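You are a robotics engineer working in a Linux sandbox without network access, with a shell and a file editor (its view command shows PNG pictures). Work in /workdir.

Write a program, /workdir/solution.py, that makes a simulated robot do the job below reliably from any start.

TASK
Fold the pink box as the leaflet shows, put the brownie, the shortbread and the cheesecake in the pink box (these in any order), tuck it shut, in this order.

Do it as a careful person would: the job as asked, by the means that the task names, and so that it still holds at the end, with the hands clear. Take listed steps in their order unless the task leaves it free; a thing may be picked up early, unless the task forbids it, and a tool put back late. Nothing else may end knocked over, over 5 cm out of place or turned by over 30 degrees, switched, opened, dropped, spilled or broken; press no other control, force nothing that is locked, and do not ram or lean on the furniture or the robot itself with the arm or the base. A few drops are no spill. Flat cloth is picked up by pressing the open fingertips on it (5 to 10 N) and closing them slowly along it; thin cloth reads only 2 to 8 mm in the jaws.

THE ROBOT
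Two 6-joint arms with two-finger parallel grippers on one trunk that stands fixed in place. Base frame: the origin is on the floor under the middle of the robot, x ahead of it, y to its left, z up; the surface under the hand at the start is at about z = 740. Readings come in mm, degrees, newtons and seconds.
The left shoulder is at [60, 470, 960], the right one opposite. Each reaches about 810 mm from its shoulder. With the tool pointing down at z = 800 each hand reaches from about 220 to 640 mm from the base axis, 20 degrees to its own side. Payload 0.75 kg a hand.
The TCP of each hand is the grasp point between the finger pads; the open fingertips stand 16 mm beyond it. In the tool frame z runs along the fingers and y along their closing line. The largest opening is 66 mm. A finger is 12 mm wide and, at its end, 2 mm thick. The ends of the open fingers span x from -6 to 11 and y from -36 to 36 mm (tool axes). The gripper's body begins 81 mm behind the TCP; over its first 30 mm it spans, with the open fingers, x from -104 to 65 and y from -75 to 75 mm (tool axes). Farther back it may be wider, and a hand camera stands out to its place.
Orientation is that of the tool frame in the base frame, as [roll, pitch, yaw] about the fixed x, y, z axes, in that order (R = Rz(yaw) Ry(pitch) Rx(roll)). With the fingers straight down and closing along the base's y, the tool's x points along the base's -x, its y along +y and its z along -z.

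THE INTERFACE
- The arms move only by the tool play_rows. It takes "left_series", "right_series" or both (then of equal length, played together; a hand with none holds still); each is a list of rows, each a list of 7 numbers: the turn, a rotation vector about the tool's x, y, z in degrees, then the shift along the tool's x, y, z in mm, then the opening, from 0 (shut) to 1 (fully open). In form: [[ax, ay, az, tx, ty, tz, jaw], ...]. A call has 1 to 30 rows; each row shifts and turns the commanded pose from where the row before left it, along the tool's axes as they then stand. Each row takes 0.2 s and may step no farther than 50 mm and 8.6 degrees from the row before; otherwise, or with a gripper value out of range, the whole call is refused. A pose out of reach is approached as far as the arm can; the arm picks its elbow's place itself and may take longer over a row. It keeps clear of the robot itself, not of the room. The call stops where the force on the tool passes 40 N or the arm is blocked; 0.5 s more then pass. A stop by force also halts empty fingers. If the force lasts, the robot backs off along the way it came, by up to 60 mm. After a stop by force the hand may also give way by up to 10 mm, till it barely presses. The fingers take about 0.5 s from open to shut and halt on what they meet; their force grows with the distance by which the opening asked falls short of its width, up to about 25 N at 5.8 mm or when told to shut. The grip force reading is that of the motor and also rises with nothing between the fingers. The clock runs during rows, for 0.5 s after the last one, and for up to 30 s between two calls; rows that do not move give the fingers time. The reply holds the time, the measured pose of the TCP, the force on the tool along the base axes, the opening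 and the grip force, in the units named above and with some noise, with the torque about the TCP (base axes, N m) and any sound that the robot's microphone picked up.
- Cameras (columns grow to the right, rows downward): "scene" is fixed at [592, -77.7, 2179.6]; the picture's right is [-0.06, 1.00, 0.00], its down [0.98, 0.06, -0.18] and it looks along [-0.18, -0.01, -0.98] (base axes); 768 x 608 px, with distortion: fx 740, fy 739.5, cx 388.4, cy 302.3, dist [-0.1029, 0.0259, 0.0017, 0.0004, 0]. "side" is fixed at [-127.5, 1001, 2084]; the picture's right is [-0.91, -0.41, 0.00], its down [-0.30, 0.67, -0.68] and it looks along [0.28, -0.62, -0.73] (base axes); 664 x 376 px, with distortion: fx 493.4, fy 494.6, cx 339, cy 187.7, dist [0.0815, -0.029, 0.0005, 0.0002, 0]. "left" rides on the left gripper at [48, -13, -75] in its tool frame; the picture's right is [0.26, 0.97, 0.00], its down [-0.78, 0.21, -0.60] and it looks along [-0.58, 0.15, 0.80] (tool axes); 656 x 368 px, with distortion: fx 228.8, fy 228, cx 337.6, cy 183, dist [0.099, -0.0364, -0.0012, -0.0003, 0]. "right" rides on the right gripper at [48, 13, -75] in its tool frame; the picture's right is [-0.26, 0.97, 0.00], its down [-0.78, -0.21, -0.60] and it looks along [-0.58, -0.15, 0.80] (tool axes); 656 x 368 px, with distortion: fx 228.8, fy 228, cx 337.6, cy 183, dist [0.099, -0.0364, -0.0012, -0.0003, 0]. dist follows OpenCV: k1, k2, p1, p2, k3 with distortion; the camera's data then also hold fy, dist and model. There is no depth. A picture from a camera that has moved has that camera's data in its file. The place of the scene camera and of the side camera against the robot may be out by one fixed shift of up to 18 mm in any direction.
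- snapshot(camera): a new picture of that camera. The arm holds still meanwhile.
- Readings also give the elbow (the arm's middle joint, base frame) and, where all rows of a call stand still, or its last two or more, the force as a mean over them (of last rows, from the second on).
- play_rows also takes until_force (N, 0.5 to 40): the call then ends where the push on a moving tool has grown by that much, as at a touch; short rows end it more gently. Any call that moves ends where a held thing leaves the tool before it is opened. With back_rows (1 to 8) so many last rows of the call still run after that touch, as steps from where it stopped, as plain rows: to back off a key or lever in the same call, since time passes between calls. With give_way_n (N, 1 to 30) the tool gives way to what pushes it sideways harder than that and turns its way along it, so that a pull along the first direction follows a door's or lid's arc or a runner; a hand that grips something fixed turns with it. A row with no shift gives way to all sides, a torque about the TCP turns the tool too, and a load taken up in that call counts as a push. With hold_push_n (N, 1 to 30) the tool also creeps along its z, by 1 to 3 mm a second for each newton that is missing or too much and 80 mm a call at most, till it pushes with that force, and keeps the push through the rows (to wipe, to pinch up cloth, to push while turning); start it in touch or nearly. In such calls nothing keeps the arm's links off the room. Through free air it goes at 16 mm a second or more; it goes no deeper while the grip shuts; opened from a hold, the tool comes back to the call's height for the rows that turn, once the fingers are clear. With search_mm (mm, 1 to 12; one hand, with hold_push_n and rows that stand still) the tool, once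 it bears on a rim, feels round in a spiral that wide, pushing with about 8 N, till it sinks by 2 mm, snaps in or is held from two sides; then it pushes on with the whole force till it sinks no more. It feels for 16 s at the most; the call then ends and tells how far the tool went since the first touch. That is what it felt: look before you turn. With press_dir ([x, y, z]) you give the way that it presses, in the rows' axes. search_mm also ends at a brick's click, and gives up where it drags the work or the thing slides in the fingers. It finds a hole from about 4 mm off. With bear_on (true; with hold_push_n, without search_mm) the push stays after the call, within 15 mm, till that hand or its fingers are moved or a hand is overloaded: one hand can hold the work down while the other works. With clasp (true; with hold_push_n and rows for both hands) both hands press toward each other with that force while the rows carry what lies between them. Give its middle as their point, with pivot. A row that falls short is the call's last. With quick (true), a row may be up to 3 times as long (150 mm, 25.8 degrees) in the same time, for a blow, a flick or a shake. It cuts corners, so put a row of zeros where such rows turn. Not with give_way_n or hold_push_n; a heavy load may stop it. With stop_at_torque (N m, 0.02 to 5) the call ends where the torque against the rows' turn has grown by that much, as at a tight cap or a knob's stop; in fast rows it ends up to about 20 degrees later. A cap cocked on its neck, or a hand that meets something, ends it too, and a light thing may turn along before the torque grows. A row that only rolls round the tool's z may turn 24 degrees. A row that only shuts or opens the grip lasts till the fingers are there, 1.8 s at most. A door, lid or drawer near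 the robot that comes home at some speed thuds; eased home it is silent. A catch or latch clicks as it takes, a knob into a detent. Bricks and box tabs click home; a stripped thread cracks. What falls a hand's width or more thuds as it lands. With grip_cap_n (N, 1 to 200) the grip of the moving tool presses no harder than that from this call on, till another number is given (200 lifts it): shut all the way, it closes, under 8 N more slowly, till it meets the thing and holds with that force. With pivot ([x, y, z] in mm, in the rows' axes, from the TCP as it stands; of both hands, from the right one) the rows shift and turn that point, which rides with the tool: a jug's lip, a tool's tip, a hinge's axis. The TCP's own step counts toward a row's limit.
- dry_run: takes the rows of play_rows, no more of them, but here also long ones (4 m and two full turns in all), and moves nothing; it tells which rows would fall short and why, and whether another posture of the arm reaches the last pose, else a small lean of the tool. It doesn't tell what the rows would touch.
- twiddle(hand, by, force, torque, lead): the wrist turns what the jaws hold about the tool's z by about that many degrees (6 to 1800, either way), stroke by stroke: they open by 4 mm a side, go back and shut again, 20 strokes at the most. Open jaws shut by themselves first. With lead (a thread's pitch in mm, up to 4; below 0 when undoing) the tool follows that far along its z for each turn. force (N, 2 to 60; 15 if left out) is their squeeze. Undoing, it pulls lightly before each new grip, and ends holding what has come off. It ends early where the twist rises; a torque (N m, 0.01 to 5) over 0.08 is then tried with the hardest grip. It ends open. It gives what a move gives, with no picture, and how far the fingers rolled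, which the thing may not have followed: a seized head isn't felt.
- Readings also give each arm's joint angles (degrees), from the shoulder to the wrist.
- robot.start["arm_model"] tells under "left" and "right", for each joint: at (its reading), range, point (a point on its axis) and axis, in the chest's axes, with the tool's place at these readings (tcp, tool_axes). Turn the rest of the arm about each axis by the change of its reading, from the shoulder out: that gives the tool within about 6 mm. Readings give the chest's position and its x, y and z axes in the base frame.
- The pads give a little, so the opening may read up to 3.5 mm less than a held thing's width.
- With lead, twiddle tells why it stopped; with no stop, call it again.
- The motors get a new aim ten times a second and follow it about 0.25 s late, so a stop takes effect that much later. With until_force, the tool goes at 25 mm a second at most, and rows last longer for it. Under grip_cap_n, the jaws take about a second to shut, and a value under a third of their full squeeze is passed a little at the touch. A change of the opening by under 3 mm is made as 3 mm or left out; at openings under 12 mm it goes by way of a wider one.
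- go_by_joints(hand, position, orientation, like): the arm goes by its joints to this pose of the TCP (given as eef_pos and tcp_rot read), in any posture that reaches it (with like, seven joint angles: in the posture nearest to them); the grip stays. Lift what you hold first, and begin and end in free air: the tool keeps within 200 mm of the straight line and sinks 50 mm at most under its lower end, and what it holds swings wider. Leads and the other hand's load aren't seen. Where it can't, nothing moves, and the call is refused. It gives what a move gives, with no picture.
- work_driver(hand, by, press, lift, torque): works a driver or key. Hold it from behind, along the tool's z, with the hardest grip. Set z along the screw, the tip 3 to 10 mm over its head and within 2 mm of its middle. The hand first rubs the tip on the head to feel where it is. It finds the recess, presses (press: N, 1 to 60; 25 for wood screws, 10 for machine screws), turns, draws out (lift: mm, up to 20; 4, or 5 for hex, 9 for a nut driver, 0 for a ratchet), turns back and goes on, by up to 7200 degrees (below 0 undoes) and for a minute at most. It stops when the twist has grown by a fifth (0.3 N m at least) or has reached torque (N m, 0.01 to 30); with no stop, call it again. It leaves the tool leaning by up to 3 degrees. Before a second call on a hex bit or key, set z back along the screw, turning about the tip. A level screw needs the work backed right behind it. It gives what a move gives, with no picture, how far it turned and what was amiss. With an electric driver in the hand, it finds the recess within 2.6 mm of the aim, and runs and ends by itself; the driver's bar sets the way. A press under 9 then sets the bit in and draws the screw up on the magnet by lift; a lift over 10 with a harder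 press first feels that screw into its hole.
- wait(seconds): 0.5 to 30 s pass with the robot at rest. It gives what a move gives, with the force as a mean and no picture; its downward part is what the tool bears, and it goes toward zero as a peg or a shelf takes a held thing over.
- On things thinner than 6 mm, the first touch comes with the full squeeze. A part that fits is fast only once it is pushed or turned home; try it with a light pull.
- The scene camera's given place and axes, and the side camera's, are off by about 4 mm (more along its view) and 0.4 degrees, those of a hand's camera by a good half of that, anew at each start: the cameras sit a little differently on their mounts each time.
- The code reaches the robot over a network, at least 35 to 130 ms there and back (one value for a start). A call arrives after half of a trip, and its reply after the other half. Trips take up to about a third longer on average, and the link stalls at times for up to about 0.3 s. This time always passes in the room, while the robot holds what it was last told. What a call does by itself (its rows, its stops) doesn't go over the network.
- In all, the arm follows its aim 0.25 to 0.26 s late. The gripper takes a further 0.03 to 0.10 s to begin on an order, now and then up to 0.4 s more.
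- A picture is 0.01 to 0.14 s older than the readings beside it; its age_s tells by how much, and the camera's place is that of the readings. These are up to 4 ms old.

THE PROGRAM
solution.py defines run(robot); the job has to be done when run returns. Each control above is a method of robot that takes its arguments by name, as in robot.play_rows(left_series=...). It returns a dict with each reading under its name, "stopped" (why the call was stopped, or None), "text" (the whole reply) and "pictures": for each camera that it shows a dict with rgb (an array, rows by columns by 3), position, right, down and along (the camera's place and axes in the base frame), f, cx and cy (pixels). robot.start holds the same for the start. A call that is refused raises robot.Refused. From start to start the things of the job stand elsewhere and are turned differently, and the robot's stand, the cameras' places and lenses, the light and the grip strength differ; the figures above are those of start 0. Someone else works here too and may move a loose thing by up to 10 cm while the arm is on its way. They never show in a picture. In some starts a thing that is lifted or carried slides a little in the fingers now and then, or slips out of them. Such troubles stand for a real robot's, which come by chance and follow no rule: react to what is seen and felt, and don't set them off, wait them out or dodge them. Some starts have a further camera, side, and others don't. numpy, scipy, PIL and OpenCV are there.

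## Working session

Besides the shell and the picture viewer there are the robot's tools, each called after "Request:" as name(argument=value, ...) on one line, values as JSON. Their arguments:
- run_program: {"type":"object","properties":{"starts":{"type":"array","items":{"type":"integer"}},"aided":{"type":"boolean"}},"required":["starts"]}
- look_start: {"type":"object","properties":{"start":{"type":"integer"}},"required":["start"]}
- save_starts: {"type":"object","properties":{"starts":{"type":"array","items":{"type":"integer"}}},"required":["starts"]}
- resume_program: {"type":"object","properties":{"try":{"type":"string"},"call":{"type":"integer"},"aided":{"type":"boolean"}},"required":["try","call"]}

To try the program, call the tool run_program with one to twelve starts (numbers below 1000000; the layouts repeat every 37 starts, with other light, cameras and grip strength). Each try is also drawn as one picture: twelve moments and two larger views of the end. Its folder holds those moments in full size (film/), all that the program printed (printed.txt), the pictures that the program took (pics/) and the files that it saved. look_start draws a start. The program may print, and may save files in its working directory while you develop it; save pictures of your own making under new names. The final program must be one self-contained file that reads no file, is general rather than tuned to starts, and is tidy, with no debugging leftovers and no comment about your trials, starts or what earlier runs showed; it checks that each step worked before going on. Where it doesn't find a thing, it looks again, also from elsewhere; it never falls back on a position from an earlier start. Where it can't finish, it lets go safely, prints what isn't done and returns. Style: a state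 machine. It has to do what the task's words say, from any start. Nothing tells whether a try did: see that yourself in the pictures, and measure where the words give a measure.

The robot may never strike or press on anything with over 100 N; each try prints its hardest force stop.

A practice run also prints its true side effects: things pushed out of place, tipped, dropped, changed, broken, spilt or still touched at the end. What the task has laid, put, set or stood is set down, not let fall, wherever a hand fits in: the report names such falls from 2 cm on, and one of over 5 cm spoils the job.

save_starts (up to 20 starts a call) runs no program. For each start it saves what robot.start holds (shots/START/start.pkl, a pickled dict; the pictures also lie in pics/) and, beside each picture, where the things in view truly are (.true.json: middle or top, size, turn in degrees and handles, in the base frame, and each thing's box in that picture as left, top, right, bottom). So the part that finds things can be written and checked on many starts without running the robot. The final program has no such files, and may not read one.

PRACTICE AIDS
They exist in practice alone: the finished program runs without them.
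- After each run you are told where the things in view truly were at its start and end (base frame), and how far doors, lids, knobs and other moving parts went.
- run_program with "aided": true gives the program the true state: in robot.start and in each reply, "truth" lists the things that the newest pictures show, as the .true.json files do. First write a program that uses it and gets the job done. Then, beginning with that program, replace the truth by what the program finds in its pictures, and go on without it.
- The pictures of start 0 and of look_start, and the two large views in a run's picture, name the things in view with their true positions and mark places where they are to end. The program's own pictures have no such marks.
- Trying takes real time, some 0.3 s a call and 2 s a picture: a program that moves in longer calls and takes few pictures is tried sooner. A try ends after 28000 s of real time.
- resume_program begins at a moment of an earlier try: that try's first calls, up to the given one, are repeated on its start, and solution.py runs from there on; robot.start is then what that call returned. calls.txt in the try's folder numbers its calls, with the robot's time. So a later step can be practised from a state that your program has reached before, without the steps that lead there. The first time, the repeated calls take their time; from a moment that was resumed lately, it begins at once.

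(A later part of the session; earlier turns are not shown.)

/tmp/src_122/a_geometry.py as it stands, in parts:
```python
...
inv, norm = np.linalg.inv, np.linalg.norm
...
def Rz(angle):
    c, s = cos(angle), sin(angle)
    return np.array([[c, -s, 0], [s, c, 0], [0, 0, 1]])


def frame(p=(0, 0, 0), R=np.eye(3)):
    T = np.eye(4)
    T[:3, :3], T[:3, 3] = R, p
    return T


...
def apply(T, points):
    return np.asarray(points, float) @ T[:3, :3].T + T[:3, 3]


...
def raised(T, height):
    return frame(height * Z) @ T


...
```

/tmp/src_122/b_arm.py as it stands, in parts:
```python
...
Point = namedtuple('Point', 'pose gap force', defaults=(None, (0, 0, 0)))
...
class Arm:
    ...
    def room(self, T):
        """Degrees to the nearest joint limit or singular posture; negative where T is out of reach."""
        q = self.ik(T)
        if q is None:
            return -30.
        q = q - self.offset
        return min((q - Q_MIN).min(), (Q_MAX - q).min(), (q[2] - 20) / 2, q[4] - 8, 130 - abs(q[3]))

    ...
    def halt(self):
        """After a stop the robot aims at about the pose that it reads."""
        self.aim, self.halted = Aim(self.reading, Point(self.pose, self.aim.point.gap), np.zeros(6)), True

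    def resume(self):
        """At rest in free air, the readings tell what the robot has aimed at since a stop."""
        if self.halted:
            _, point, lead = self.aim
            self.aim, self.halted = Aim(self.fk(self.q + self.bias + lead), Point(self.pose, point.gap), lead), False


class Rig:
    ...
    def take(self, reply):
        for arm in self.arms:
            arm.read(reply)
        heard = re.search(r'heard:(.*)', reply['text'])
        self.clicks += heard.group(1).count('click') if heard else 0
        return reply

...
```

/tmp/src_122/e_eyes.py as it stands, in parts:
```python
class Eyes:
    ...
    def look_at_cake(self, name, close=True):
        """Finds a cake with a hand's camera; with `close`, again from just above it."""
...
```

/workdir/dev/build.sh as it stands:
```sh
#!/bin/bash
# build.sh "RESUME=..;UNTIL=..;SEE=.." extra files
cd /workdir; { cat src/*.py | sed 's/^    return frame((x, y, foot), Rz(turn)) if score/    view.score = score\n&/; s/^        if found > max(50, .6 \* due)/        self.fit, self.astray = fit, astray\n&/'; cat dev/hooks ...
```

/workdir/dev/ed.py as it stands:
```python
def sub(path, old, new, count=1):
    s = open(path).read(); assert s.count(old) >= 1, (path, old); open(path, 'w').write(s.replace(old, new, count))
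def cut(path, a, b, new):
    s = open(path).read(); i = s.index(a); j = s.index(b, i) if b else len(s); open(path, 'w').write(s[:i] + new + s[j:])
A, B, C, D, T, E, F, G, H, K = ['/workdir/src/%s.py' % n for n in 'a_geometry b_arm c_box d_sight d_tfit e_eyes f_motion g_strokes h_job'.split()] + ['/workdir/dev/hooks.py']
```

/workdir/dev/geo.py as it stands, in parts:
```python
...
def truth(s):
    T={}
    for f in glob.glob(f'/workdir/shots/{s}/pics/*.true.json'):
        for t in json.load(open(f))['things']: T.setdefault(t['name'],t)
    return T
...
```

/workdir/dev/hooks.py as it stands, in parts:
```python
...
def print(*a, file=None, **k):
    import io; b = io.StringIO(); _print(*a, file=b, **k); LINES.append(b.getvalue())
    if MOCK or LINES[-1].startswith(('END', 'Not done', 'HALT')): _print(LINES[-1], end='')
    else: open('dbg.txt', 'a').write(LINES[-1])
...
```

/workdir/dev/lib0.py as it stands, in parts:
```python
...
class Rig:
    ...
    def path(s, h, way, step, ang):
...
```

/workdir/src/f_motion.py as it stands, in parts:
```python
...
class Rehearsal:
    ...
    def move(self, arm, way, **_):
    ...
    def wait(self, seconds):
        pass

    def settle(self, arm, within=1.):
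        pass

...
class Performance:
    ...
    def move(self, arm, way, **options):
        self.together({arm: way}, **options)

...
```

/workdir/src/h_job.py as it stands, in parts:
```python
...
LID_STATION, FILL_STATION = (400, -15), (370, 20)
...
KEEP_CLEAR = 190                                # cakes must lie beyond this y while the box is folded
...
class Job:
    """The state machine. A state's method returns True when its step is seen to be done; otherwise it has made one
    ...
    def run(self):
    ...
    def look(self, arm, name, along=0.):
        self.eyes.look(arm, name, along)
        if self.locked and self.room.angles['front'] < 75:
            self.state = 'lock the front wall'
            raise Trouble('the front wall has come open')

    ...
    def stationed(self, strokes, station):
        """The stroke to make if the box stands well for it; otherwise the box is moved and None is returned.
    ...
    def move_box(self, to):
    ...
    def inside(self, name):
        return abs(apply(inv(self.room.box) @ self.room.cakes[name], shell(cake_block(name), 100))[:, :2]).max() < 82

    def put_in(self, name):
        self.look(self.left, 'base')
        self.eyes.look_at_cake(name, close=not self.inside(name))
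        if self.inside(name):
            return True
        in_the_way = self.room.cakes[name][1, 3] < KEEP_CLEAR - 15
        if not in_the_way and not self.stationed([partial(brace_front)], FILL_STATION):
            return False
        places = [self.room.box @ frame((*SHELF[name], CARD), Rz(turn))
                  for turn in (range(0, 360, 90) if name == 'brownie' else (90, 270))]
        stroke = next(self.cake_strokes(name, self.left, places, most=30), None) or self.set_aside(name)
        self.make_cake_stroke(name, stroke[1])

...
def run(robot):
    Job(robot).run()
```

```bash
cd /workdir && ls -d runs/*_start* | awk -F'[/_]' '$2>=85' | wc -l; for f in $(grep -l "slipped out of the fingers" runs/*/dbg.txt runs/*/printed.txt 2>/dev/null); do echo "== $f: $(tail -1 $(dirname $f)/printed.txt | cut -c1-60)"; grep -B4 -A7 "slipped out of the fingers" $f | cut -c1-130 | head -26; done 2>&1 | head -230
```

```text
180
== runs/082_start24/dbg.txt: END raise the far side troubles 16 visits 1 1 20 24 calls 67
    cake brownie [321.0, 41.0, 751.0] 0 err [10.3 -2.6 40. ]
  > 172 329s move_cake left brownie 66.0 [340. 250.  41.] margin 38
    sees 175 brownie False 0.66 [-12.   1.] true [-10.3   2.6   0. ] w 66.1
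    sees 181 brownie False 0.04 False true [ -12.3 -212.4  -30. ] w 41.4
Trouble (set the cakes aside): the brownie slipped out of the fingers
    cake brownie [325.0, 32.0, 749.0] 0 err [ 14.3  -4.6 -29. ]
  > 186 361s move_cake left brownie 66.0 [340. 250.  61.] margin 40
    sees 192 brownie False 0.60 [-16.   4.] true [-14.3   4.6  -2. ] w 65.7
Trouble (set the cakes aside): the brownie is no longer there
    cake brownie [325.0, 32.0, 749.0] 0 err [ 9.3 -3.6 43. ]
  > 198 381s move_cake left brownie 66.0 [340. 250.  43.] margin 39
    sees 201 brownie False 0.67 [-12.   2.] true [-9.3  3.6 -2. ] w 65.7
    sees 208 brownie False 0.04 False true [  -7.3 -220.4  -30. ] w 41.4
Trouble (set the cakes aside): the brownie slipped out of the fingers
    cake brownie [330.0, 24.0, 749.0] 0 err [  7.3   0.4 -39. ]
  > 212 411s move_cake left brownie 66.0 [340. 250.  53.] margin 40
    sees 218 brownie False 0.67 [-9. -2.] true [-7.3 -0.4 -2. ] w 65.7
    sees 225 brownie False 0.05 False true [  -1.3 -224.4  -30. ] w 43.7
Trouble (set the cakes aside): the brownie slipped out of the fingers
    cake brownie [336.0, 20.0, 749.0] 0 err [-1.7  1.4  1. ]
  > 229 444s move_cake left brownie 66.0 [340. 250.  96.] margin 47
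    sees 235 brownie True 0.56 [ 0. -3.] true [ 1.7 -1.4 -2. ] w 65.7
    sees 243 brownie True 0.39 [ 4. -3.] true [ 3.7 -2.4  1. ] w 44.8
    cake brownie [339.0, 245.0, 749.0] 0 err [ 9.3 -2.6 28. ]
    cake shortbread [521.0, 11.0, 749.0] 0 err [-3.7  4.4  1. ]
  > 252 487s move_cake left shortbread 56.0 [540. 270. 126.] margin 32
== runs/083_start16/dbg.txt: END raise the first side wall troubles 3 visits 1 1 6 1 call
    cake cheesecake [615.0, 99.0, 751.0] 0 err [-1.1 -1.7  1. ]
  > 66 136s move_cake left cheesecake 66.0 [540. 210.  59.] margin 5
    sees 72 cheesecake True 1.55 true [ 1.1  1.7 -0.5]
    width 25.6 25.6
Trouble (set the cakes aside): the cheesecake slipped out of the fingers
    cake cheesecake [622.0, 89.0, 751.0] 0 err [-2.1 -0.7  1. ]
  > 84 175s move_cake left cheesecake 66.0 [540. 210.  50.] margin 7
    sees 90 cheesecake True 1.68 true [ 2.1  0.7 -0.5]
    width 25.7 25.6
Trouble (set the cakes aside): the cheesecake slipped out of the fingers
    cake cheesecake [627.0, 79.0, 751.0] 0 err [-2.1 -1.7  0. ]
  > 102 213s move_cake left cheesecake 66.0 [540. 210.  38.] margin 7
    sees 108 cheesecake True 1.71 true [ 2.1  1.7 -0.5]
    width 24.8 24.8
Trouble (set the cakes aside): the cheesecake slipped out of the fingers
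    cake cheesecake [631.0, 67.0, 751.0] 0 err [-2.1 -1.7  1. ]
  > 119 247s move_cake left cheesecake 66.0 [540. 210.  29.] margin 7
    sees 124 cheesecake True 1.26 true [ 2.1  1.7 -0.5]
    width 38.7 36.5
    cake cheesecake [543.0, 207.0, 751.0] 0 err [-1.1 -1.7  2. ]
Done: set the cakes aside
    look 143 far side [ 363. -132.   56.] FS=0 
== runs/083_start3/dbg.txt: END raise the first side wall troubles 3 visits 1 1 8 1 call
    cake shortbread [581.0, 55.0, 749.0] 0 err [-1.3  0.8  1. ]
  > 61 127s move_cake left shortbread 66.0 [540. 210.  62.] margin 5
    sees 67 shortbread True 1.41 true [ 1.3 -0.8 -0.5]
    width 24.7 23.9
Trouble (set the cakes aside): the shortbread slipped out of the fingers
    cake brownie [332.0, 76.0, 751.0] 0 err [ 0.7 -0.2 -1. ]
  > 78 166s move_cake left brownie 66.0 [340. 210.  71.] margin 68
    sees 84 brownie True 1.50 true [-0.7  0.2  0. ]
    width 45.2 45.0
    cake brownie [338.0, 212.0, 751.0] 0 err [0.7 0.8 1. ]
    cake shortbread [588.0, 52.0, 749.0] 0 err [-0.3  0.8  0. ]
  > 99 209s move_cake left shortbread 66.0 [540. 210.  74.] margin 12
    sees 105 shortbread True 1.44 true [ 0.3 -0.8 -0.5]
    width 23.2 23.2
Trouble (set the cakes aside): the shortbread slipped out of the fingers
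    cake shortbread [601.0, 49.0, 749.0] 0 err [-1.3  0.8  1. ]
  > 114 244s move_cake left shortbread 66.0 [540. 210.  86.] margin 6
    sees 116 shortbread True 1.57 true [ 1.3 -0.8 -0.5]
    width 36.5 36.5
    cake shortbread [544.0, 206.0, 749.0] 0 err [-0.3  0.8  0. ]
    cake cheesecake [572.0, -79.0, 751.0] 0 err [ 0.7 -2.2  0. ]
  > 132 290s move_cake right cheesecake 66.0 [420.  40. 166.] margin 16
== runs/084_start16/dbg.txt: END raise the second side wall troubles 1 visits 1 1 4 5 1 c
    cake cheesecake [615.0, 99.0, 751.0] 0 err [-1.4 -1.8  1. ]
  > 67 140s move_cake left cheesecake 66.0 [540. 210.  59.] margin 4
    sees 73 cheesecake True 1.54 true [ 1.4  1.8 -0.5]
    width 38.5 24.5
Trouble (set the cakes aside): the cheesecake slipped out of the fingers
    cake cheesecake [554.0, 213.0, 751.0] 0 err [-1.4 -0.8  1. ]
  > 90 188s move_cake left cheesecake 58.0 [500. 290.  51.] margin 42
    sees 96 cheesecake True 1.76 true [ 1.4  0.8 -0.5]
    width 37.1 37.1
    cake cheesecake [499.0, 291.0, 751.0] 0 err [-1.4 -1.8  0. ]
Done: set the cakes aside
    look 114 far side [ 363. -132.   56.] FS=0 
== runs/085_start16/dbg.txt: END raise the second side wall troubles 13 visits 1 1 4 4 13
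    cake cheesecake [615.0, 99.0, 751.0] 0 err [-1.4 -1.6  1. ]
  > 67 138s move_cake left cheesecake 66.0 [540. 210.  59.] margin 4
    sees 73 cheesecake True 1.53 true [ 1.4  1.6 -0.5]
    width 38.9 25.0
Trouble (set the cakes aside): the cheesecake slipped out of the fingers
    cake cheesecake [541.0, 209.0, 751.0] 0 err [-1.4 -1.6  0. ]
  > 90 186s move_cake left cheesecake 58.0 [480. 290.  53.] margin 49
    sees 96 cheesecake True 1.74 true [ 1.4  1.6 -0.5]
    width 37.3 37.3
    cake cheesecake [482.0, 292.0, 751.0] 0 err [-2.4 -2.6  1. ]
Done: set the cakes aside
    look 112 far side [ 363. -132.   56.] FS=0 
== runs/087_start16/dbg.txt: END survey the table troubles 3 visits 0 0 calls 363 sim 692
    sees 79 cheesecake True 1.67 true None
    G 81 None 40.7 3.9 66.1 0.1
    G 82 stopped in row 4 (left hand): the held thing left the tool; the commanded pose is now the measured one 23.9 0.0 66.1 0.0
    width 40.7 0.0
Trouble the cheesecake slipped out of the fingers
  > 90 185s move_cake left shortbread 56.0 [376. 211.  20.] margin 45
    sees 96 shortbread True 1.88 true None
    G 98 None 33.8 3.6 66.1 0.1
    width 33.8 33.8
  > 104 211s move_cake left brownie 66.0 [341. 311.  32.] margin 48
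    sees 107 brownie True 1.51 true None
    G 109 None 44.5 2.8 66.1 0.0
== runs/087_start17/dbg.txt: END survey the table troubles 1 visits 0 0 calls 381 sim 796
    sees 70 cheesecake True 1.71 true None
    G 72 None 38.6 3.2 65.9 0.0
    G 73 stopped in row 18 (left hand): the held thing left the tool; the commanded pose is now the measured one 10.1 0.1 65.9 0.1
    width 38.6 0.0
Trouble the cheesecake slipped out of the fingers
  > 82 170s move_cake left cheesecake 58.0 [573. 188.  77.] margin 21
    sees 88 cheesecake True 1.50 true None
    G 90 None 39.0 1.8 65.9 0.2
    width 39.0 39.0
  > 97 201s move_cake left shortbread 56.0 [442. 209. 104.] margin 36
    sees 102 shortbread True 1.45 true None
    G 104 None 35.1 2.7 65.9 0.0
== runs/095_start89/dbg.txt: END set the cakes aside troubles 1 visits 1 1 16 calls 273 s
    cake cheesecake [588.0, 136.0, 751.0] 0 err [ 4.9 -1.9 -1. ]
  > 234 434s move_cake left cheesecake 58.0 [380. 230. 104.] margin 5
    sees 240 cheesecake True 1.72 true [-4.9  1.9 -0.5]
    width 0.0 0.0
Trouble (set the cakes aside): the cheesecake slipped out of the fingers
    cake cheesecake [589.0, 139.0, 750.0] 0 err [1.9 0.1 1. ]
  > 252 475s move_cake left cheesecake 58.0 [380. 230. 105.] margin 4
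    sees 258 cheesecake True 1.59 true [-1.9 -0.1 -1.5]
    width 35.2 35.2
    cake cheesecake [360.0, 249.0, 750.0] 0 err [2.7 0.6 0. ]
== runs/101_start90/dbg.txt: END None troubles 4 visits 1 1 4 5 6 7 3 2 2 2 5 7 6 3 5 3 2
    cake cheesecake [542.0, 212.0, 751.0] 0 err [-1.8 -1.3 -1. ]
  > 1146 2878s move_cake left cheesecake 58.0 [412.  50. 180.] margin 14
    sees 1152 cheesecake True 1.73 true [ 1.8  1.3 -0.5]
    width 36.3 0.0
Trouble (put in the cheesecake): the cheesecake slipped out of the fingers
    look 1166 base [374.  19.  90.]  
    cake cheesecake [516.0, 172.0, 751.0] 0 err [-0.8 -1.3  1. ]
  > 1172 2939s move_cake left cheesecake 58.0 [412.  50. 180.] margin 14
    sees 1178 cheesecake True 1.78 true [ 0.8  1.3 -0.5]
    width 36.6 36.3
    look 1191 base [374.  19.  90.]  
    cake cheesecake [413.0, 50.0, 754.0] 0 err [-1.5 -2.2  1. ]
== runs/102_start136/dbg.txt: END None troubles 1 visits 1 1 5 4 4 4 3 2 2 2 4 3 5 3 5 3 2
    cake brownie [599.0, 83.0, 751.0] 0 err [-4.4  3.2 -1. ]
  > 81 168s move_cake left brownie 66.0 [540. 310.  45.] margin 24
    sees 85 brownie True 1.70 true [ 4.4 -3.2  0. ]
    width 44.2 0.0
Trouble (set the cakes aside): the brownie slipped out of the fingers
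    cake brownie [599.0, 134.0, 751.0] 0 err [-4.4  3.2  0. ]
  > 100 199s move_cake left brownie 66.0 [540. 310.  45.] margin 15
    sees 106 brownie True 1.70 true [ 4.4 -3.2  0. ]
    width 44.2 44.2
    cake brownie [545.0, 304.0, 751.0] 0 err [-2.4  2.2  0. ]
Done: set the cakes aside
    look 124 base [ 300. -164.   74.]  
== runs/105_start123/dbg.txt: END None troubles 2 visits 1 1 5 1 4 4 3 2 2 2 5 3 2 5 3 5 3
    cake shortbread [286.0, 167.0, 749.0] 0 err [-4.5 -1.8  0. ]
  > 64 136s move_cake left shortbread 56.0 [ 340.  290. -165.] margin 12
    sees 70 shortbread True 1.61 true [ 4.5  1.8 -0.5]
    width 35.2 0.5
Trouble (set the cakes aside): the shortbread slipped out of the fingers
    cake shortbread [347.0, 269.0, 749.0] 0 err [-5.5 -0.8  2. ]
  > 81 170s move_cake left shortbread 56.0 [340. 290.  29.] margin 22
    sees 84 shortbread True 1.39 true [ 5.5  0.8 -0.5]
    width 35.2 35.0
    cake shortbread [344.0, 292.0, 749.0] 0 err [-6.5 -1.8  0. ]
    cake brownie [465.0, 46.0, 751.0] 0 err [-2.5  1.2  1. ]
  > 96 200s move_cake left brownie 66.0 [520. 210.  87.] margin 21
--
    cake cheesecake [405.0, 209.0, 751.0] 0 err [-4.5 -0.8  1. ]
  > 924 2262s move_cake left cheesecake 58.0 [408.  53. 180.] margin 14
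    sees 930 cheesecake True 1.70 true [ 4.5  0.8 -0.5]
    width 50.0 0.0
Trouble (put in the cheesecake): the cheesecake slipped out of the fingers
    look 943 base [371.  21.  89.]  
    cake cheesecake [405.0, 208.0, 751.0] 0 err [-4.5  0.2  2. ]
  > 947 2322s move_cake left cheesecake 58.0 [408.  53. 180.] margin 14
    sees 952 cheesecake True 1.72 true [ 4.5 -0.2 -0.5]
    width 37.2 36.0
    look 969 base [371.  21.  89.]  
    cake cheesecake [408.0, 53.0, 754.0] 0 err [-3.3 -0.5  2. ]
== runs/128_start715/dbg.txt: END put in the brownie troubles 24 visits 1 1 4 1 4 4 3 2 2 
    cake brownie [387.0, 0.0, 751.0] 0 err [-1.8  0.6  1. ]
  > 963 2530s move_cake left brownie 66.0 [260. -53.  92.] margin 7
    sees 967 brownie True 0.99 true [ 1.8 -0.6  0. ]
    width 48.6 0.0
Trouble (put in the brownie): the brownie slipped out of the fingers
    look 988 base [274.  -9.  93.] BW=27 FS=89 ERR [-1.7  3.2  0.8] BW=6 q0.92/264
    cake brownie [400.0, 18.0, 751.0] 0 err [-2.8  0.6  0. ]
  > 994 2612s draw_cake left brownie [362.  67.  84.] margin 5
    sees 1000 brownie True 1.13 true [ 2.8 -0.6  0. ]
    look 1013 base [270. -12.  92.]  ERR [-1.8  3.   0.8] BW=4 q0.94/228
    cake brownie [396.0, 50.0, 751.0] 0 err [-1.8  0.6  1. ]
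Trouble (put in the brownie): the brownie cannot be taken
== runs/122_start715/printed.txt: Not done: put in the brownie, tuck the box shut, press the l
Done: square the far back ear
Done: raise the back wall
Done: put in the cheesecake
Done: put in the shortbread
Trouble (put in the brownie): the brownie slipped out of the fingers
Trouble (put in the brownie): the brownie is not in sight
Trouble (put in the brownie): the brownie is not in sight
Trouble (put in the brownie): the brownie is not in sight
Trouble (put in the brownie): the brownie is not in sight
Trouble (put in the brownie): the brownie is not in sight
Trouble (put in the brownie): the brownie is not in sight
Trouble (put in the brownie): the brownie is not in sight
```

```bash
cd /workdir && python3 - <<'E'
import sys; sys.path.insert(0,'dev')
from ed import *
sub(H, """        in_the_way = self.room.cakes[name][1, 3] < KEEP_CLEAR - 15
        if not in_the_way and not self.stationed([partial(brace_front)], FILL_STATION):
            return False
""", """        spot = self.room.cakes[name][:3, 3]
        beside = apply(inv(self.room.box), spot)
        if 100 < abs(beside).max() < 142:                    # so near a wall that the fingers have no room
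            self.move_box(self.room.box @ frame(-45 * np.trunc(beside / abs(beside).max())))
            return False
        in_the_way = spot[1] < KEEP_CLEAR - 15
        if not in_the_way and not self.stationed([partial(brace_front)], FILL_STATION):
            return False
""")
E
cat > dev/y2.py <<'E'
def experiment(job):
    job.rig.take(job.rig.robot._r.start)
    L = job.left
    job.right.halt()
    L.halt(); L.resume()
    L.aim = L.aim._replace(point=L.aim.point._replace(gap=0.))
    job.rig.wait(3)
    P = L.pose; c = np.array(job.rig.robot.truth['brownie']['centre']); d = np.r_[np.array(AT) - c[:2], 0]
    Q = frame(P[:3, 3] + d, Rz(TURN) @ P[:3, :3])
    job.rig.move({L: [raised(P, 80), raised(Q, 80), raised(Q, 30)]}, step=15, rest=1); job.rig.settle(L)
    job.rig.move({L: [Q]}, step=6, rest=2)
    job.rig.move({L: [Point(Q, 60)]}, rest=4)
    job.rig.move({L: [raised(Q, 120)]}, step=14, rest=1)
    print(job.rig.robot.truth['brownie'], job.rig.robot.truth['pink box'])
    Job.run(job)
E
dev/build.sh "SEE=2; RESUME='127_start715/ck_946.pkl'; UNTIL='press the lid level'; AT=(495,60); TURN=0" y2.py
```

```text
(no output)
```

Request:
resume_program(try="122_start715", call=926, aided=true)

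```text
start 715: the program ran to its end; ended at 2784 s after 128 calls; force stops 0; side effects: none; picture: runs/129_start715/film.png
truly, at the start (base frame, mm): pink box middle [339.0, -192.0, 741.0], turned -179.0 degrees; brownie middle [465.0, 46.0, 751.0], turned -111.0 degrees; pink box inside top [339.0, -194.0, 743.0], turned -179.0 degrees; shortbread middle [286.0, 167.0, 749.0], turned 174.0 degrees; cheesecake middle [300.0, 61.0, 751.0], turned 176.0 degrees; pink box inner wall middle [336.0, -13.0, 741.0], turned to 0.0 degrees (shut 90.0, open 0.0); pink box wall top middle [337.0, -41.0, 741.0], turned to -0.0 degrees (shut 90.0, open 0.0); pink box front wall middle [337.0, -70.0, 741.0], turned to -0.0 degrees (shut 90.0, open 0.0); pink box left front ear middle [454.0, -68.0, 741.0], turned to -0.0 degrees (shut 90.0, open 0.0); pink box right side middle [222.0, -194.0, 741.0], turned to 0.0 degrees (shut 90.0, open 0.0); pink box right front ear middle [220.0, -72.0, 741.0], turned to -0.0 degrees (shut 90.0, open 0.0); pink box left side middle [456.0, -190.0, 741.0], turned to 0.0 degrees (shut 90.0, open 0.0); pink box back wall middle [341.0, -315.0, 741.0], turned to -0.0 degrees (shut 90.0, open 0.0); pink box right back ear middle [224.0, -316.0, 741.0], turned to 0.0 degrees (shut 90.0, open 0.0); pink box left back ear middle [458.0, -312.0, 741.0], turned to 0.0 degrees (shut 90.0, open 0.0); pink box lid middle [343.0, -432.0, 741.0], turned to 0.0 degrees (shut 90.0, open 0.0)
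truly, at the end (base frame, mm): pink box middle [346.0, 23.0, 741.0], turned -179.0 degrees; brownie middle [339.0, -5.0, 754.0], turned -88.0 degrees; pink box inside top [346.0, 22.0, 743.0], turned -179.0 degrees; shortbread middle [310.0, 56.0, 752.0], turned 2.0 degrees; cheesecake middle [388.0, 57.0, 754.0], turned 1.0 degrees; pink box lid middle [346.0, 15.0, 801.0], turned to 87.4 degrees (shut 90.0, open 0.0); pink box wall top middle [344.0, 117.0, 793.0], turned to 86.6 degrees (shut 90.0, open 0.0); pink box lid flap middle [344.0, 108.0, 789.0], turned to 90.5 degrees (shut 90.0, open 0.0); pink box right lid wing middle [260.0, 18.0, 782.0], turned to 92.6 degrees (shut 90.0, open 0.0); pink box left lid wing middle [432.0, 23.0, 782.0], turned to 94.0 degrees (shut 90.0, open 0.0); pink box inner wall middle [344.0, 113.0, 768.0], turned to 92.5 degrees (shut 90.0, open 0.0); pink box front wall middle [344.0, 120.0, 767.0], turned to 89.4 degrees (shut 90.0, open 0.0); pink box right side middle [254.0, 21.0, 767.0], turned to 89.0 degrees (shut 90.0, open 0.0); pink box left side middle [437.0, 26.0, 767.0], turned to 91.3 degrees (shut 90.0, open 0.0); pink box back wall middle [349.0, -75.0, 767.0], turned to 87.1 degrees (shut 90.0, open 0.0); pink box right back ear middle [285.0, -72.0, 767.0], turned to 89.4 degrees (shut 90.0, open 0.0)
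truly, parts that move: pink box inner wall turns from 90 (shut) to 0 (open) degrees: 0 at the start, 0 to 92.5 on the way, 92.5 at the end; pink box wall top turns from 90 (shut) to 0 (open) degrees: -0 at the start, -0 to 87.1 on the way, 86.6 at the end; pink box front wall turns from 90 (shut) to 0 (open) degrees: -0 at the start, -0 to 89.5 on the way, 89.4 at the end; pink box left front ear turns from 90 (shut) to 0 (open) degrees: -0 at the start, -0 to -0 on the way, -0 at the end; pink box right side turns from 90 (shut) to 0 (open) degrees: 0 at the start, 0 to 89 on the way, 89 at the end; pink box right front ear turns from 90 (shut) to 0 (open) degrees: -0 at the start, -0 to -0 on the way, -0 at the end; pink box left side turns from 90 (shut) to 0 (open) degrees: 0 at the start, 0 to 91.5 on the way, 91.3 at the end; pink box back wall turns from 90 (shut) to 0 (open) degrees: -0 at the start, -0 to 90.5 on the way, 87.1 at the end
HALT call 1074
END press the lid level troubles 0 visits 1 1 4 1 4 4 3 2 2 2 4 3 2 6 3 5 3 2 3 3 2 2 3 1 calls 1074 sim 2784 real 134 cpu 8
```

```bash
cd /workdir && cat src/*.py > solution.py; cat runs/129_start715/dbg.txt | cut -c1-270 | head -50
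```

```text
{'name': 'brownie', 'centre': [494.0, 62.0, 751.0], 'size': [50.0, 50.0, 22.0], 'yaw': -92.0, 'tilt': 0, 'foot_top_z': [740.0, 762.0]} {'name': 'pink box', 'centre': [350.0, 22.0, 741.0], 'size': [183.0, 193.0, 3.0], 'yaw': -177.0, 'tilt': 0, 'foot_top_z': [740.0, 743.0
    look 963 base [351.  22.  93.] FW=90 RIM=87 IW=92 BW=33 FL=63 FS=92 fw=94 ffe=90 fbe=89 NS=89 nw=93 nfe=90 nbe=89 
    cake brownie [494.0, 62.0, 751.0] 0 err [-2.8  1.6  0. ]
  > 971 2545s move_cake left brownie 66.0 [342.  -9.  94.] margin 11
    sees 977 brownie True 1.71 true [ 2.8 -1.6  0. ]
    width 44.2 44.1
    look 992 base [351.  22.  93.]  
    cake brownie [344.0, -7.0, 754.0] 0 err [-1.7 -1.5  0. ]
Done: put in the brownie
    look 999 flap [351.  22.  93.] FL=63 
  > 999 2610s bend_lid margin 25
    look 1026 flap [351.  21.  93.] BW=52 LID=51 FL=60 
  > 1026 2692s tuck margin 26
    look 1074 flap [347.  24.  92.] BW=87 LID=87 FL=90 
Done: tuck the box shut
```

```bash
cd /workdir && dev/build.sh "SEE=2; RESUME='127_start715/ck_946.pkl'; UNTIL='tuck the box shut'; AT=(497,60); TURN=-87" y2.py
```

```text
(no output)
```

Request:
resume_program(try="122_start715", call=926, aided=true)

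```text
start 715: the program ran to its end; ended at 2630 s after 67 calls; force stops 0; side effects: none; picture: runs/130_start715/film.png
truly, at the start (base frame, mm): pink box middle [339.0, -192.0, 741.0], turned -179.0 degrees; brownie middle [465.0, 46.0, 751.0], turned -111.0 degrees; pink box inside top [339.0, -194.0, 743.0], turned -179.0 degrees; shortbread middle [286.0, 167.0, 749.0], turned 174.0 degrees; cheesecake middle [300.0, 61.0, 751.0], turned 176.0 degrees; pink box inner wall middle [336.0, -13.0, 741.0], turned to 0.0 degrees (shut 90.0, open 0.0); pink box wall top middle [337.0, -41.0, 741.0], turned to -0.0 degrees (shut 90.0, open 0.0); pink box front wall middle [337.0, -70.0, 741.0], turned to -0.0 degrees (shut 90.0, open 0.0); pink box left front ear middle [454.0, -68.0, 741.0], turned to -0.0 degrees (shut 90.0, open 0.0); pink box right side middle [222.0, -194.0, 741.0], turned to 0.0 degrees (shut 90.0, open 0.0); pink box right front ear middle [220.0, -72.0, 741.0], turned to -0.0 degrees (shut 90.0, open 0.0); pink box left side middle [456.0, -190.0, 741.0], turned to 0.0 degrees (shut 90.0, open 0.0); pink box back wall middle [341.0, -315.0, 741.0], turned to -0.0 degrees (shut 90.0, open 0.0); pink box right back ear middle [224.0, -316.0, 741.0], turned to 0.0 degrees (shut 90.0, open 0.0); pink box left back ear middle [458.0, -312.0, 741.0], turned to 0.0 degrees (shut 90.0, open 0.0); pink box lid middle [343.0, -432.0, 741.0], turned to 0.0 degrees (shut 90.0, open 0.0)
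truly, at the end (base frame, mm): pink box middle [328.0, 24.0, 741.0], turned -179.0 degrees; brownie middle [320.0, -10.0, 754.0], turned -88.0 degrees; pink box inside top [328.0, 22.0, 743.0], turned -179.0 degrees; shortbread middle [288.0, 54.0, 752.0], turned 1.0 degrees; cheesecake middle [364.0, 56.0, 754.0], turned 1.0 degrees; pink box wall top middle [326.0, 117.0, 793.0], turned to 87.1 degrees (shut 90.0, open 0.0); pink box right side middle [236.0, 22.0, 767.0], turned to 89.0 degrees (shut 90.0, open 0.0); pink box right back ear middle [267.0, -72.0, 767.0], turned to 88.8 degrees (shut 90.0, open 0.0); pink box left side middle [420.0, 26.0, 767.0], turned to 89.3 degrees (shut 90.0, open 0.0); pink box left back ear middle [394.0, -69.0, 767.0], turned to 88.7 degrees (shut 90.0, open 0.0); pink box inner wall middle [326.0, 113.0, 768.0], turned to 92.1 degrees (shut 90.0, open 0.0); pink box back wall middle [331.0, -94.0, 755.0], turned to 32.8 degrees (shut 90.0, open 0.0); pink box front wall middle [326.0, 121.0, 767.0], turned to 89.4 degrees (shut 90.0, open 0.0); pink box right lid wing middle [248.0, -189.0, 836.0], turned to 93.4 degrees (shut 90.0, open 0.0); pink box lid middle [333.0, -194.0, 817.0], turned to -1.4 degrees (shut 90.0, open 0.0); pink box left lid wing middle [419.0, -185.0, 836.0], turned to 94.1 degrees (shut 90.0, open 0.0)
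truly, parts that move: pink box inner wall turns from 90 (shut) to 0 (open) degrees: 0 at the start, 0 to 92.1 on the way, 92.1 at the end; pink box wall top turns from 90 (shut) to 0 (open) degrees: -0 at the start, -0 to 87.1 on the way, 87.1 at the end; pink box front wall turns from 90 (shut) to 0 (open) degrees: -0 at the start, -0 to 89.4 on the way, 89.4 at the end; pink box left front ear turns from 90 (shut) to 0 (open) degrees: -0 at the start, -0 to 89.6 on the way, 89.6 at the end; pink box right side turns from 90 (shut) to 0 (open) degrees: 0 at the start, 0 to 89 on the way, 89 at the end; pink box right front ear turns from 90 (shut) to 0 (open) degrees: -0 at the start, -0 to -0 on the way, -0 at the end; pink box left side turns from 90 (shut) to 0 (open) degrees: 0 at the start, 0 to 89.3 on the way, 89.3 at the end; pink box back wall turns from 90 (shut) to 0 (open) degrees: -0 at the start, -0 to 32.9 on the way, 32.8 at the end
HALT call 1013
END tuck the box shut troubles 0 visits 1 1 4 1 4 4 3 2 2 2 4 3 2 6 3 5 3 2 3 3 2 3 1 calls 1013 sim 2630 real 63 cpu 5
```

```bash
cd /workdir && cat runs/130_start715/dbg.txt | cut -c1-230 | head -30; dev/build.sh "SEE=2; RESUME='127_start715/ck_946.pkl'; UNTIL='tuck the box shut'; AT=(420,152); TURN=0" y2.py
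```

```text
{'name': 'brownie', 'centre': [491.0, 63.0, 751.0], 'size': [50.0, 50.0, 22.0], 'yaw': -180.0, 'tilt': 0, 'foot_top_z': [740.0, 762.0]} {'name': 'pink box', 'centre': [371.0, 24.0, 741.0], 'size': [183.0, 193.0, 3.0], 'yaw': -180.
    look 962 base [371.  24.  90.] FW=89 RIM=87 IW=92 BW=33 FL=63 FS=89 fw=94 ffe=90 fbe=89 NS=89 nw=93 nfe=90 nbe=89 
    cake brownie [491.0, 63.0, 751.0] 0 err [2.2 1.6 0. ]
  > 970 2541s carry left far side 30 -1.0 25 [324.  22.  91.] margin 9
    look 986 base [329.  24.  91.]  
    cake brownie [491.0, 63.0, 751.0] 0 err [-2.8  1.6  2. ]
  > 990 2582s move_cake left brownie 66.0 [319.  -8.  92.] margin 8
    sees 996 brownie True 1.75 true [ 2.8 -1.6  0. ]
    width 43.5 43.5
    look 1011 base [329.  24.  91.]  
    cake brownie [320.0, -10.0, 754.0] 0 err [-2.4 -1.9  0. ]
Done: put in the brownie
```

Request:
resume_program(try="122_start715", call=926, aided=true)

```text
start 715: the program ran to its end; ended at 2632 s after 68 calls; force stops 0; side effects: none; picture: runs/131_start715/film.png
truly, at the start (base frame, mm): pink box middle [339.0, -192.0, 741.0], turned -179.0 degrees; brownie middle [465.0, 46.0, 751.0], turned -111.0 degrees; pink box inside top [339.0, -194.0, 743.0], turned -179.0 degrees; shortbread middle [286.0, 167.0, 749.0], turned 174.0 degrees; cheesecake middle [300.0, 61.0, 751.0], turned 176.0 degrees; pink box inner wall middle [336.0, -13.0, 741.0], turned to 0.0 degrees (shut 90.0, open 0.0); pink box wall top middle [337.0, -41.0, 741.0], turned to -0.0 degrees (shut 90.0, open 0.0); pink box front wall middle [337.0, -70.0, 741.0], turned to -0.0 degrees (shut 90.0, open 0.0); pink box left front ear middle [454.0, -68.0, 741.0], turned to -0.0 degrees (shut 90.0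, open 0.0); pink box right side middle [222.0, -194.0, 741.0], turned to 0.0 degrees (shut 90.0, open 0.0); pink box right front ear middle [220.0, -72.0, 741.0], turned to -0.0 degrees (shut 90.0, open 0.0); pink box left side middle [456.0, -190.0, 741.0], turned to 0.0 degrees (shut 90.0, open 0.0); pink box back wall middle [341.0, -315.0, 741.0], turned to -0.0 degrees (shut 90.0, open 0.0); pink box right back ear middle [224.0, -316.0, 741.0], turned to 0.0 degrees (shut 90.0, open 0.0); pink box left back ear middle [458.0, -312.0, 741.0], turned to 0.0 degrees (shut 90.0, open 0.0); pink box lid middle [343.0, -432.0, 741.0], turned to 0.0 degrees (shut 90.0, open 0.0)
truly, at the end (base frame, mm): pink box middle [375.0, -20.0, 741.0], turned 180.0 degrees; brownie middle [367.0, -52.0, 754.0], turned -90.0 degrees; pink box inside top [375.0, -21.0, 743.0], turned 180.0 degrees; shortbread middle [335.0, 11.0, 752.0], turned 0.0 degrees; cheesecake middle [411.0, 12.0, 754.0], turned 0.0 degrees; pink box wall top middle [375.0, 74.0, 793.0], turned to 87.0 degrees (shut 90.0, open 0.0); pink box right side middle [283.0, -19.0, 767.0], turned to 89.1 degrees (shut 90.0, open 0.0); pink box inner wall middle [375.0, 70.0, 768.0], turned to 92.2 degrees (shut 90.0, open 0.0); pink box front wall middle [375.0, 77.0, 767.0], turned to 89.4 degrees (shut 90.0, open 0.0); pink box right back ear middle [311.0, -113.0, 767.0], turned to 88.9 degrees (shut 90.0, open 0.0); pink box left side middle [467.0, -20.0, 767.0], turned to 89.3 degrees (shut 90.0, open 0.0); pink box left back ear middle [438.0, -114.0, 767.0], turned to 88.7 degrees (shut 90.0, open 0.0); pink box back wall middle [374.0, -138.0, 755.0], turned to 32.9 degrees (shut 90.0, open 0.0);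 pink box lid flap middle [374.0, -314.0, 886.0], turned to 62.6 degrees (shut 90.0, open 0.0); pink box right lid wing middle [288.0, -229.0, 836.0], turned to 93.4 degrees (shut 90.0, open 0.0); pink box lid middle [374.0, -237.0, 817.0], turned to -1.5 degrees (shut 90.0, open 0.0)
truly, parts that move: pink box inner wall turns from 90 (shut) to 0 (open) degrees: 0 at the start, 0 to 92.2 on the way, 92.2 at the end; pink box wall top turns from 90 (shut) to 0 (open) degrees: -0 at the start, -0 to 87.1 on the way, 87 at the end; pink box front wall turns from 90 (shut) to 0 (open) degrees: -0 at the start, -0 to 89.4 on the way, 89.4 at the end; pink box left front ear turns from 90 (shut) to 0 (open) degrees: -0 at the start, -0 to -0 on the way, -0 at the end; pink box right side turns from 90 (shut) to 0 (open) degrees: 0 at the start, 0 to 89.2 on the way, 89.1 at the end; pink box right front ear turns from 90 (shut) to 0 (open) degrees: -0 at the start, -0 to -0 on the way, -0 at the end; pink box left side turns from 90 (shut) to 0 (open) degrees: 0 at the start, 0 to 89.3 on the way, 89.3 at the end; pink box back wall turns from 90 (shut) to 0 (open) degrees: -0 at the start, -0 to 32.9 on the way, 32.9 at the end
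HALT call 1014
END tuck the box shut troubles 0 visits 1 1 4 1 4 4 3 2 2 2 4 3 2 6 3 5 3 2 3 3 2 3 1 calls 1014 sim 2632 real 61 cpu 5
```

```bash
cd /workdir && cat src/*.py > solution.py; cat runs/131_start715/dbg.txt | cut -c1-230 | head -30
```

```text
{'name': 'brownie', 'centre': [420.0, 153.0, 751.0], 'size': [50.0, 50.0, 22.0], 'yaw': -93.0, 'tilt': 0, 'foot_top_z': [740.0, 762.0]} {'name': 'pink box', 'centre': [373.0, 23.0, 741.0], 'size': [183.0, 193.0, 3.0], 'yaw': 180.0
    look 963 base [374.  24.  90.] FW=89 RIM=87 IW=92 BW=33 FL=63 FS=89 fw=94 ffe=90 fbe=89 NS=89 nw=93 nfe=90 nbe=89 
    cake brownie [420.0, 153.0, 751.0] 0 err [-3.8  0.6  1. ]
  > 971 2544s carry left near side 30 1.0 25 [372. -21.  90.] margin 15
    look 987 base [375. -19.  90.]  
    cake brownie [420.0, 153.0, 751.0] 0 err [-3.8  0.6  1. ]
  > 991 2585s move_cake left brownie 66.0 [365. -50.  91.] margin 12
    sees 996 brownie True 1.71 true [ 3.8 -0.6  0. ]
    width 43.5 43.5
    look 1012 base [375. -19.  90.]  
    cake brownie [367.0, -52.0, 754.0] 0 err [-2.5 -0.4  2. ]
Done: put in the brownie
```

```bash
cd /workdir && python3 - <<'E'
import sys; sys.path.insert(0,'dev')
from ed import *
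sub(H, """        self.look(self.left, 'base')
        self.eyes.look_at_cake(name, close=not self.inside(name))
        if self.inside(name):
            return True
""", """        self.look(self.left, 'base')
        left_inside = self.inside(name)                      # one that has slipped in is taken again and set down
        self.eyes.look_at_cake(name, close=not left_inside)
        if left_inside and self.inside(name):
            return True
""")
E
dev/build.sh "SEE=2; RESUME='127_start715/ck_946.pkl'; UNTIL='tuck the box shut'; AT=(405,-18); TURN=-20" y2.py
```

```text
(no output)
```

Request:
resume_program(try="122_start715", call=926, aided=true)

```text
start 715: the program ran to its end; ended at 2582 s after 46 calls; force stops 0; side effects: none; picture: runs/132_start715/film.png
truly, at the start (base frame, mm): pink box middle [339.0, -192.0, 741.0], turned -179.0 degrees; brownie middle [465.0, 46.0, 751.0], turned -111.0 degrees; pink box inside top [339.0, -194.0, 743.0], turned -179.0 degrees; shortbread middle [286.0, 167.0, 749.0], turned 174.0 degrees; cheesecake middle [300.0, 61.0, 751.0], turned 176.0 degrees; pink box inner wall middle [336.0, -13.0, 741.0], turned to 0.0 degrees (shut 90.0, open 0.0); pink box wall top middle [337.0, -41.0, 741.0], turned to -0.0 degrees (shut 90.0, open 0.0); pink box front wall middle [337.0, -70.0, 741.0], turned to -0.0 degrees (shut 90.0, open 0.0); pink box left front ear middle [454.0, -68.0, 741.0], turned to -0.0 degrees (shut 90.0, open 0.0); pink box right side middle [222.0, -194.0, 741.0], turned to 0.0 degrees (shut 90.0, open 0.0); pink box right front ear middle [220.0, -72.0, 741.0], turned to -0.0 degrees (shut 90.0, open 0.0); pink box left side middle [456.0, -190.0, 741.0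], turned to 0.0 degrees (shut 90.0, open 0.0); pink box back wall middle [341.0, -315.0, 741.0], turned to -0.0 degrees (shut 90.0, open 0.0); pink box right back ear middle [224.0, -316.0, 741.0], turned to 0.0 degrees (shut 90.0, open 0.0); pink box left back ear middle [458.0, -312.0, 741.0], turned to 0.0 degrees (shut 90.0, open 0.0); pink box lid middle [343.0, -432.0, 741.0], turned to 0.0 degrees (shut 90.0, open 0.0)
truly, at the end (base frame, mm): pink box middle [374.0, 23.0, 741.0], turned 180.0 degrees; brownie middle [366.0, -8.0, 754.0], turned -90.0 degrees; pink box inside top [374.0, 22.0, 743.0], turned 180.0 degrees; shortbread middle [334.0, 55.0, 752.0], turned -1.0 degrees; cheesecake middle [410.0, 55.0, 754.0], turned -1.0 degrees; pink box wall top middle [375.0, 117.0, 793.0], turned to 87.1 degrees (shut 90.0, open 0.0); pink box right side middle [282.0, 24.0, 767.0], turned to 89.0 degrees (shut 90.0, open 0.0); pink box inner wall middle [375.0, 113.0, 768.0], turned to 92.1 degrees (shut 90.0, open 0.0); pink box right back ear middle [310.0, -70.0, 767.0], turned to 88.9 degrees (shut 90.0, open 0.0); pink box left side middle [466.0, 22.0, 767.0], turned to 89.3 degrees (shut 90.0, open 0.0); pink box front wall middle [375.0, 120.0, 767.0], turned to 89.4 degrees (shut 90.0, open 0.0); pink box left back ear middle [436.0, -71.0, 767.0], turned to 88.7 degrees (shut 90.0, open 0.0); pink box back wall middle [373.0, -95.0, 755.0], turned to 32.9 degrees (shut 90.0, open 0.0); pink box right lid wing middle [286.0, -186.0, 836.0], turned to 93.4 degrees (shut 90.0, open 0.0); pink box lid middle [372.0, -195.0, 817.0], turned to -1.6 degrees (shut 90.0, open 0.0); pink box left lid wing middle [458.0, -188.0, 836.0], turned to 94.1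 degrees (shut 90.0, open 0.0)
truly, parts that move: pink box inner wall turns from 90 (shut) to 0 (open) degrees: 0 at the start, 0 to 92.1 on the way, 92.1 at the end; pink box wall top turns from 90 (shut) to 0 (open) degrees: -0 at the start, -0 to 87.1 on the way, 87.1 at the end; pink box front wall turns from 90 (shut) to 0 (open) degrees: -0 at the start, -0 to 89.4 on the way, 89.4 at the end; pink box left front ear turns from 90 (shut) to 0 (open) degrees: -0 at the start, -0 to 89.6 on the way, 89.6 at the end; pink box right side turns from 90 (shut) to 0 (open) degrees: 0 at the start, 0 to 89 on the way, 89 at the end; pink box right front ear turns from 90 (shut) to 0 (open) degrees: -0 at the start, -0 to 89.6 on the way, 89.6 at the end; pink box left side turns from 90 (shut) to 0 (open) degrees: 0 at the start, 0 to 89.3 on the way, 89.3 at the end; pink box back wall turns from 90 (shut) to 0 (open) degrees: -0 at the start, -0 to 32.9 on the way, 32.9 at the end
HALT call 992
END tuck the box shut troubles 0 visits 1 1 4 1 4 4 3 2 2 2 4 3 2 6 3 5 3 2 3 3 2 2 1 calls 992 sim 2582 real 38 cpu 3
```

```bash
cd /workdir && cat src/*.py > solution.py; cat runs/132_start715/dbg.txt | cut -c1-230 | head -30
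```

```text
{'name': 'brownie', 'centre': [401.0, -16.0, 754.0], 'size': [50.0, 50.0, 22.0], 'yaw': -113.0, 'tilt': 0, 'foot_top_z': [743.0, 765.0]} {'name': 'pink box', 'centre': [374.0, 23.0, 741.0], 'size': [183.0, 193.0, 3.0], 'yaw': 179.
    look 962 base [375.  24.  89.] FW=89 RIM=87 IW=92 BW=33 FL=63 FS=89 fw=94 ffe=90 fbe=89 NS=89 nw=93 nfe=90 nbe=89 
    cake brownie [401.0, -16.0, 754.0] 0 err [-1.8  0.6  1. ]
  > 970 2538s move_cake left brownie 66.0 [364.  -7.  90.] margin 9
    sees 976 brownie True 1.46 true [ 1.8 -0.6  0. ]
    width 43.5 43.5
    look 990 base [375.  24.  89.]  
    cake brownie [366.0, -8.0, 754.0] 0 err [-2.9 -1.4  0. ]
Done: put in the brownie
```

```bash
cd /workdir && cat src/*.py > solution.py && python3 -m py_compile solution.py && awk 'length>120' solution.py | wc -l && grep -n "open(\|pickle\|truth" solution.py; cp solution.py /tmp/final_d.py; rm -rf /tmp/src_133; cp -r src /tmp/src_133; sed -n '/def put_in/,/make_cake_stroke/p' solution.py; python3 -m pyflakes solution.py 2>/dev/null | head
```

```text
0
    def put_in(self, name):
        self.look(self.left, 'base')
        left_inside = self.inside(name)                      # one that has slipped in is taken again and set down
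        self.eyes.look_at_cake(name, close=not left_inside)
        if left_inside and self.inside(name):
            return True
        spot = self.room.cakes[name][:3, 3]
        beside = apply(inv(self.room.box), spot)
        if 100 < abs(beside).max() < 142:                    # so near a wall that the fingers have no room
            self.move_box(self.room.box @ frame(-45 * np.trunc(beside / abs(beside).max())))
            return False
        in_the_way = spot[1] < KEEP_CLEAR - 15
        if not in_the_way and not self.stationed([partial(brace_front)], FILL_STATION):
            return False
        places = [self.room.box @ frame((*SHELF[name], CARD), Rz(turn))
                  for turn in (range(0, 360, 90) if name == 'brownie' else (90, 270))]
        stroke = next(self.cake_strokes(name, self.left, places, most=30), None) or self.set_aside(name)
        self.make_cake_stroke(name, stroke[1])
```

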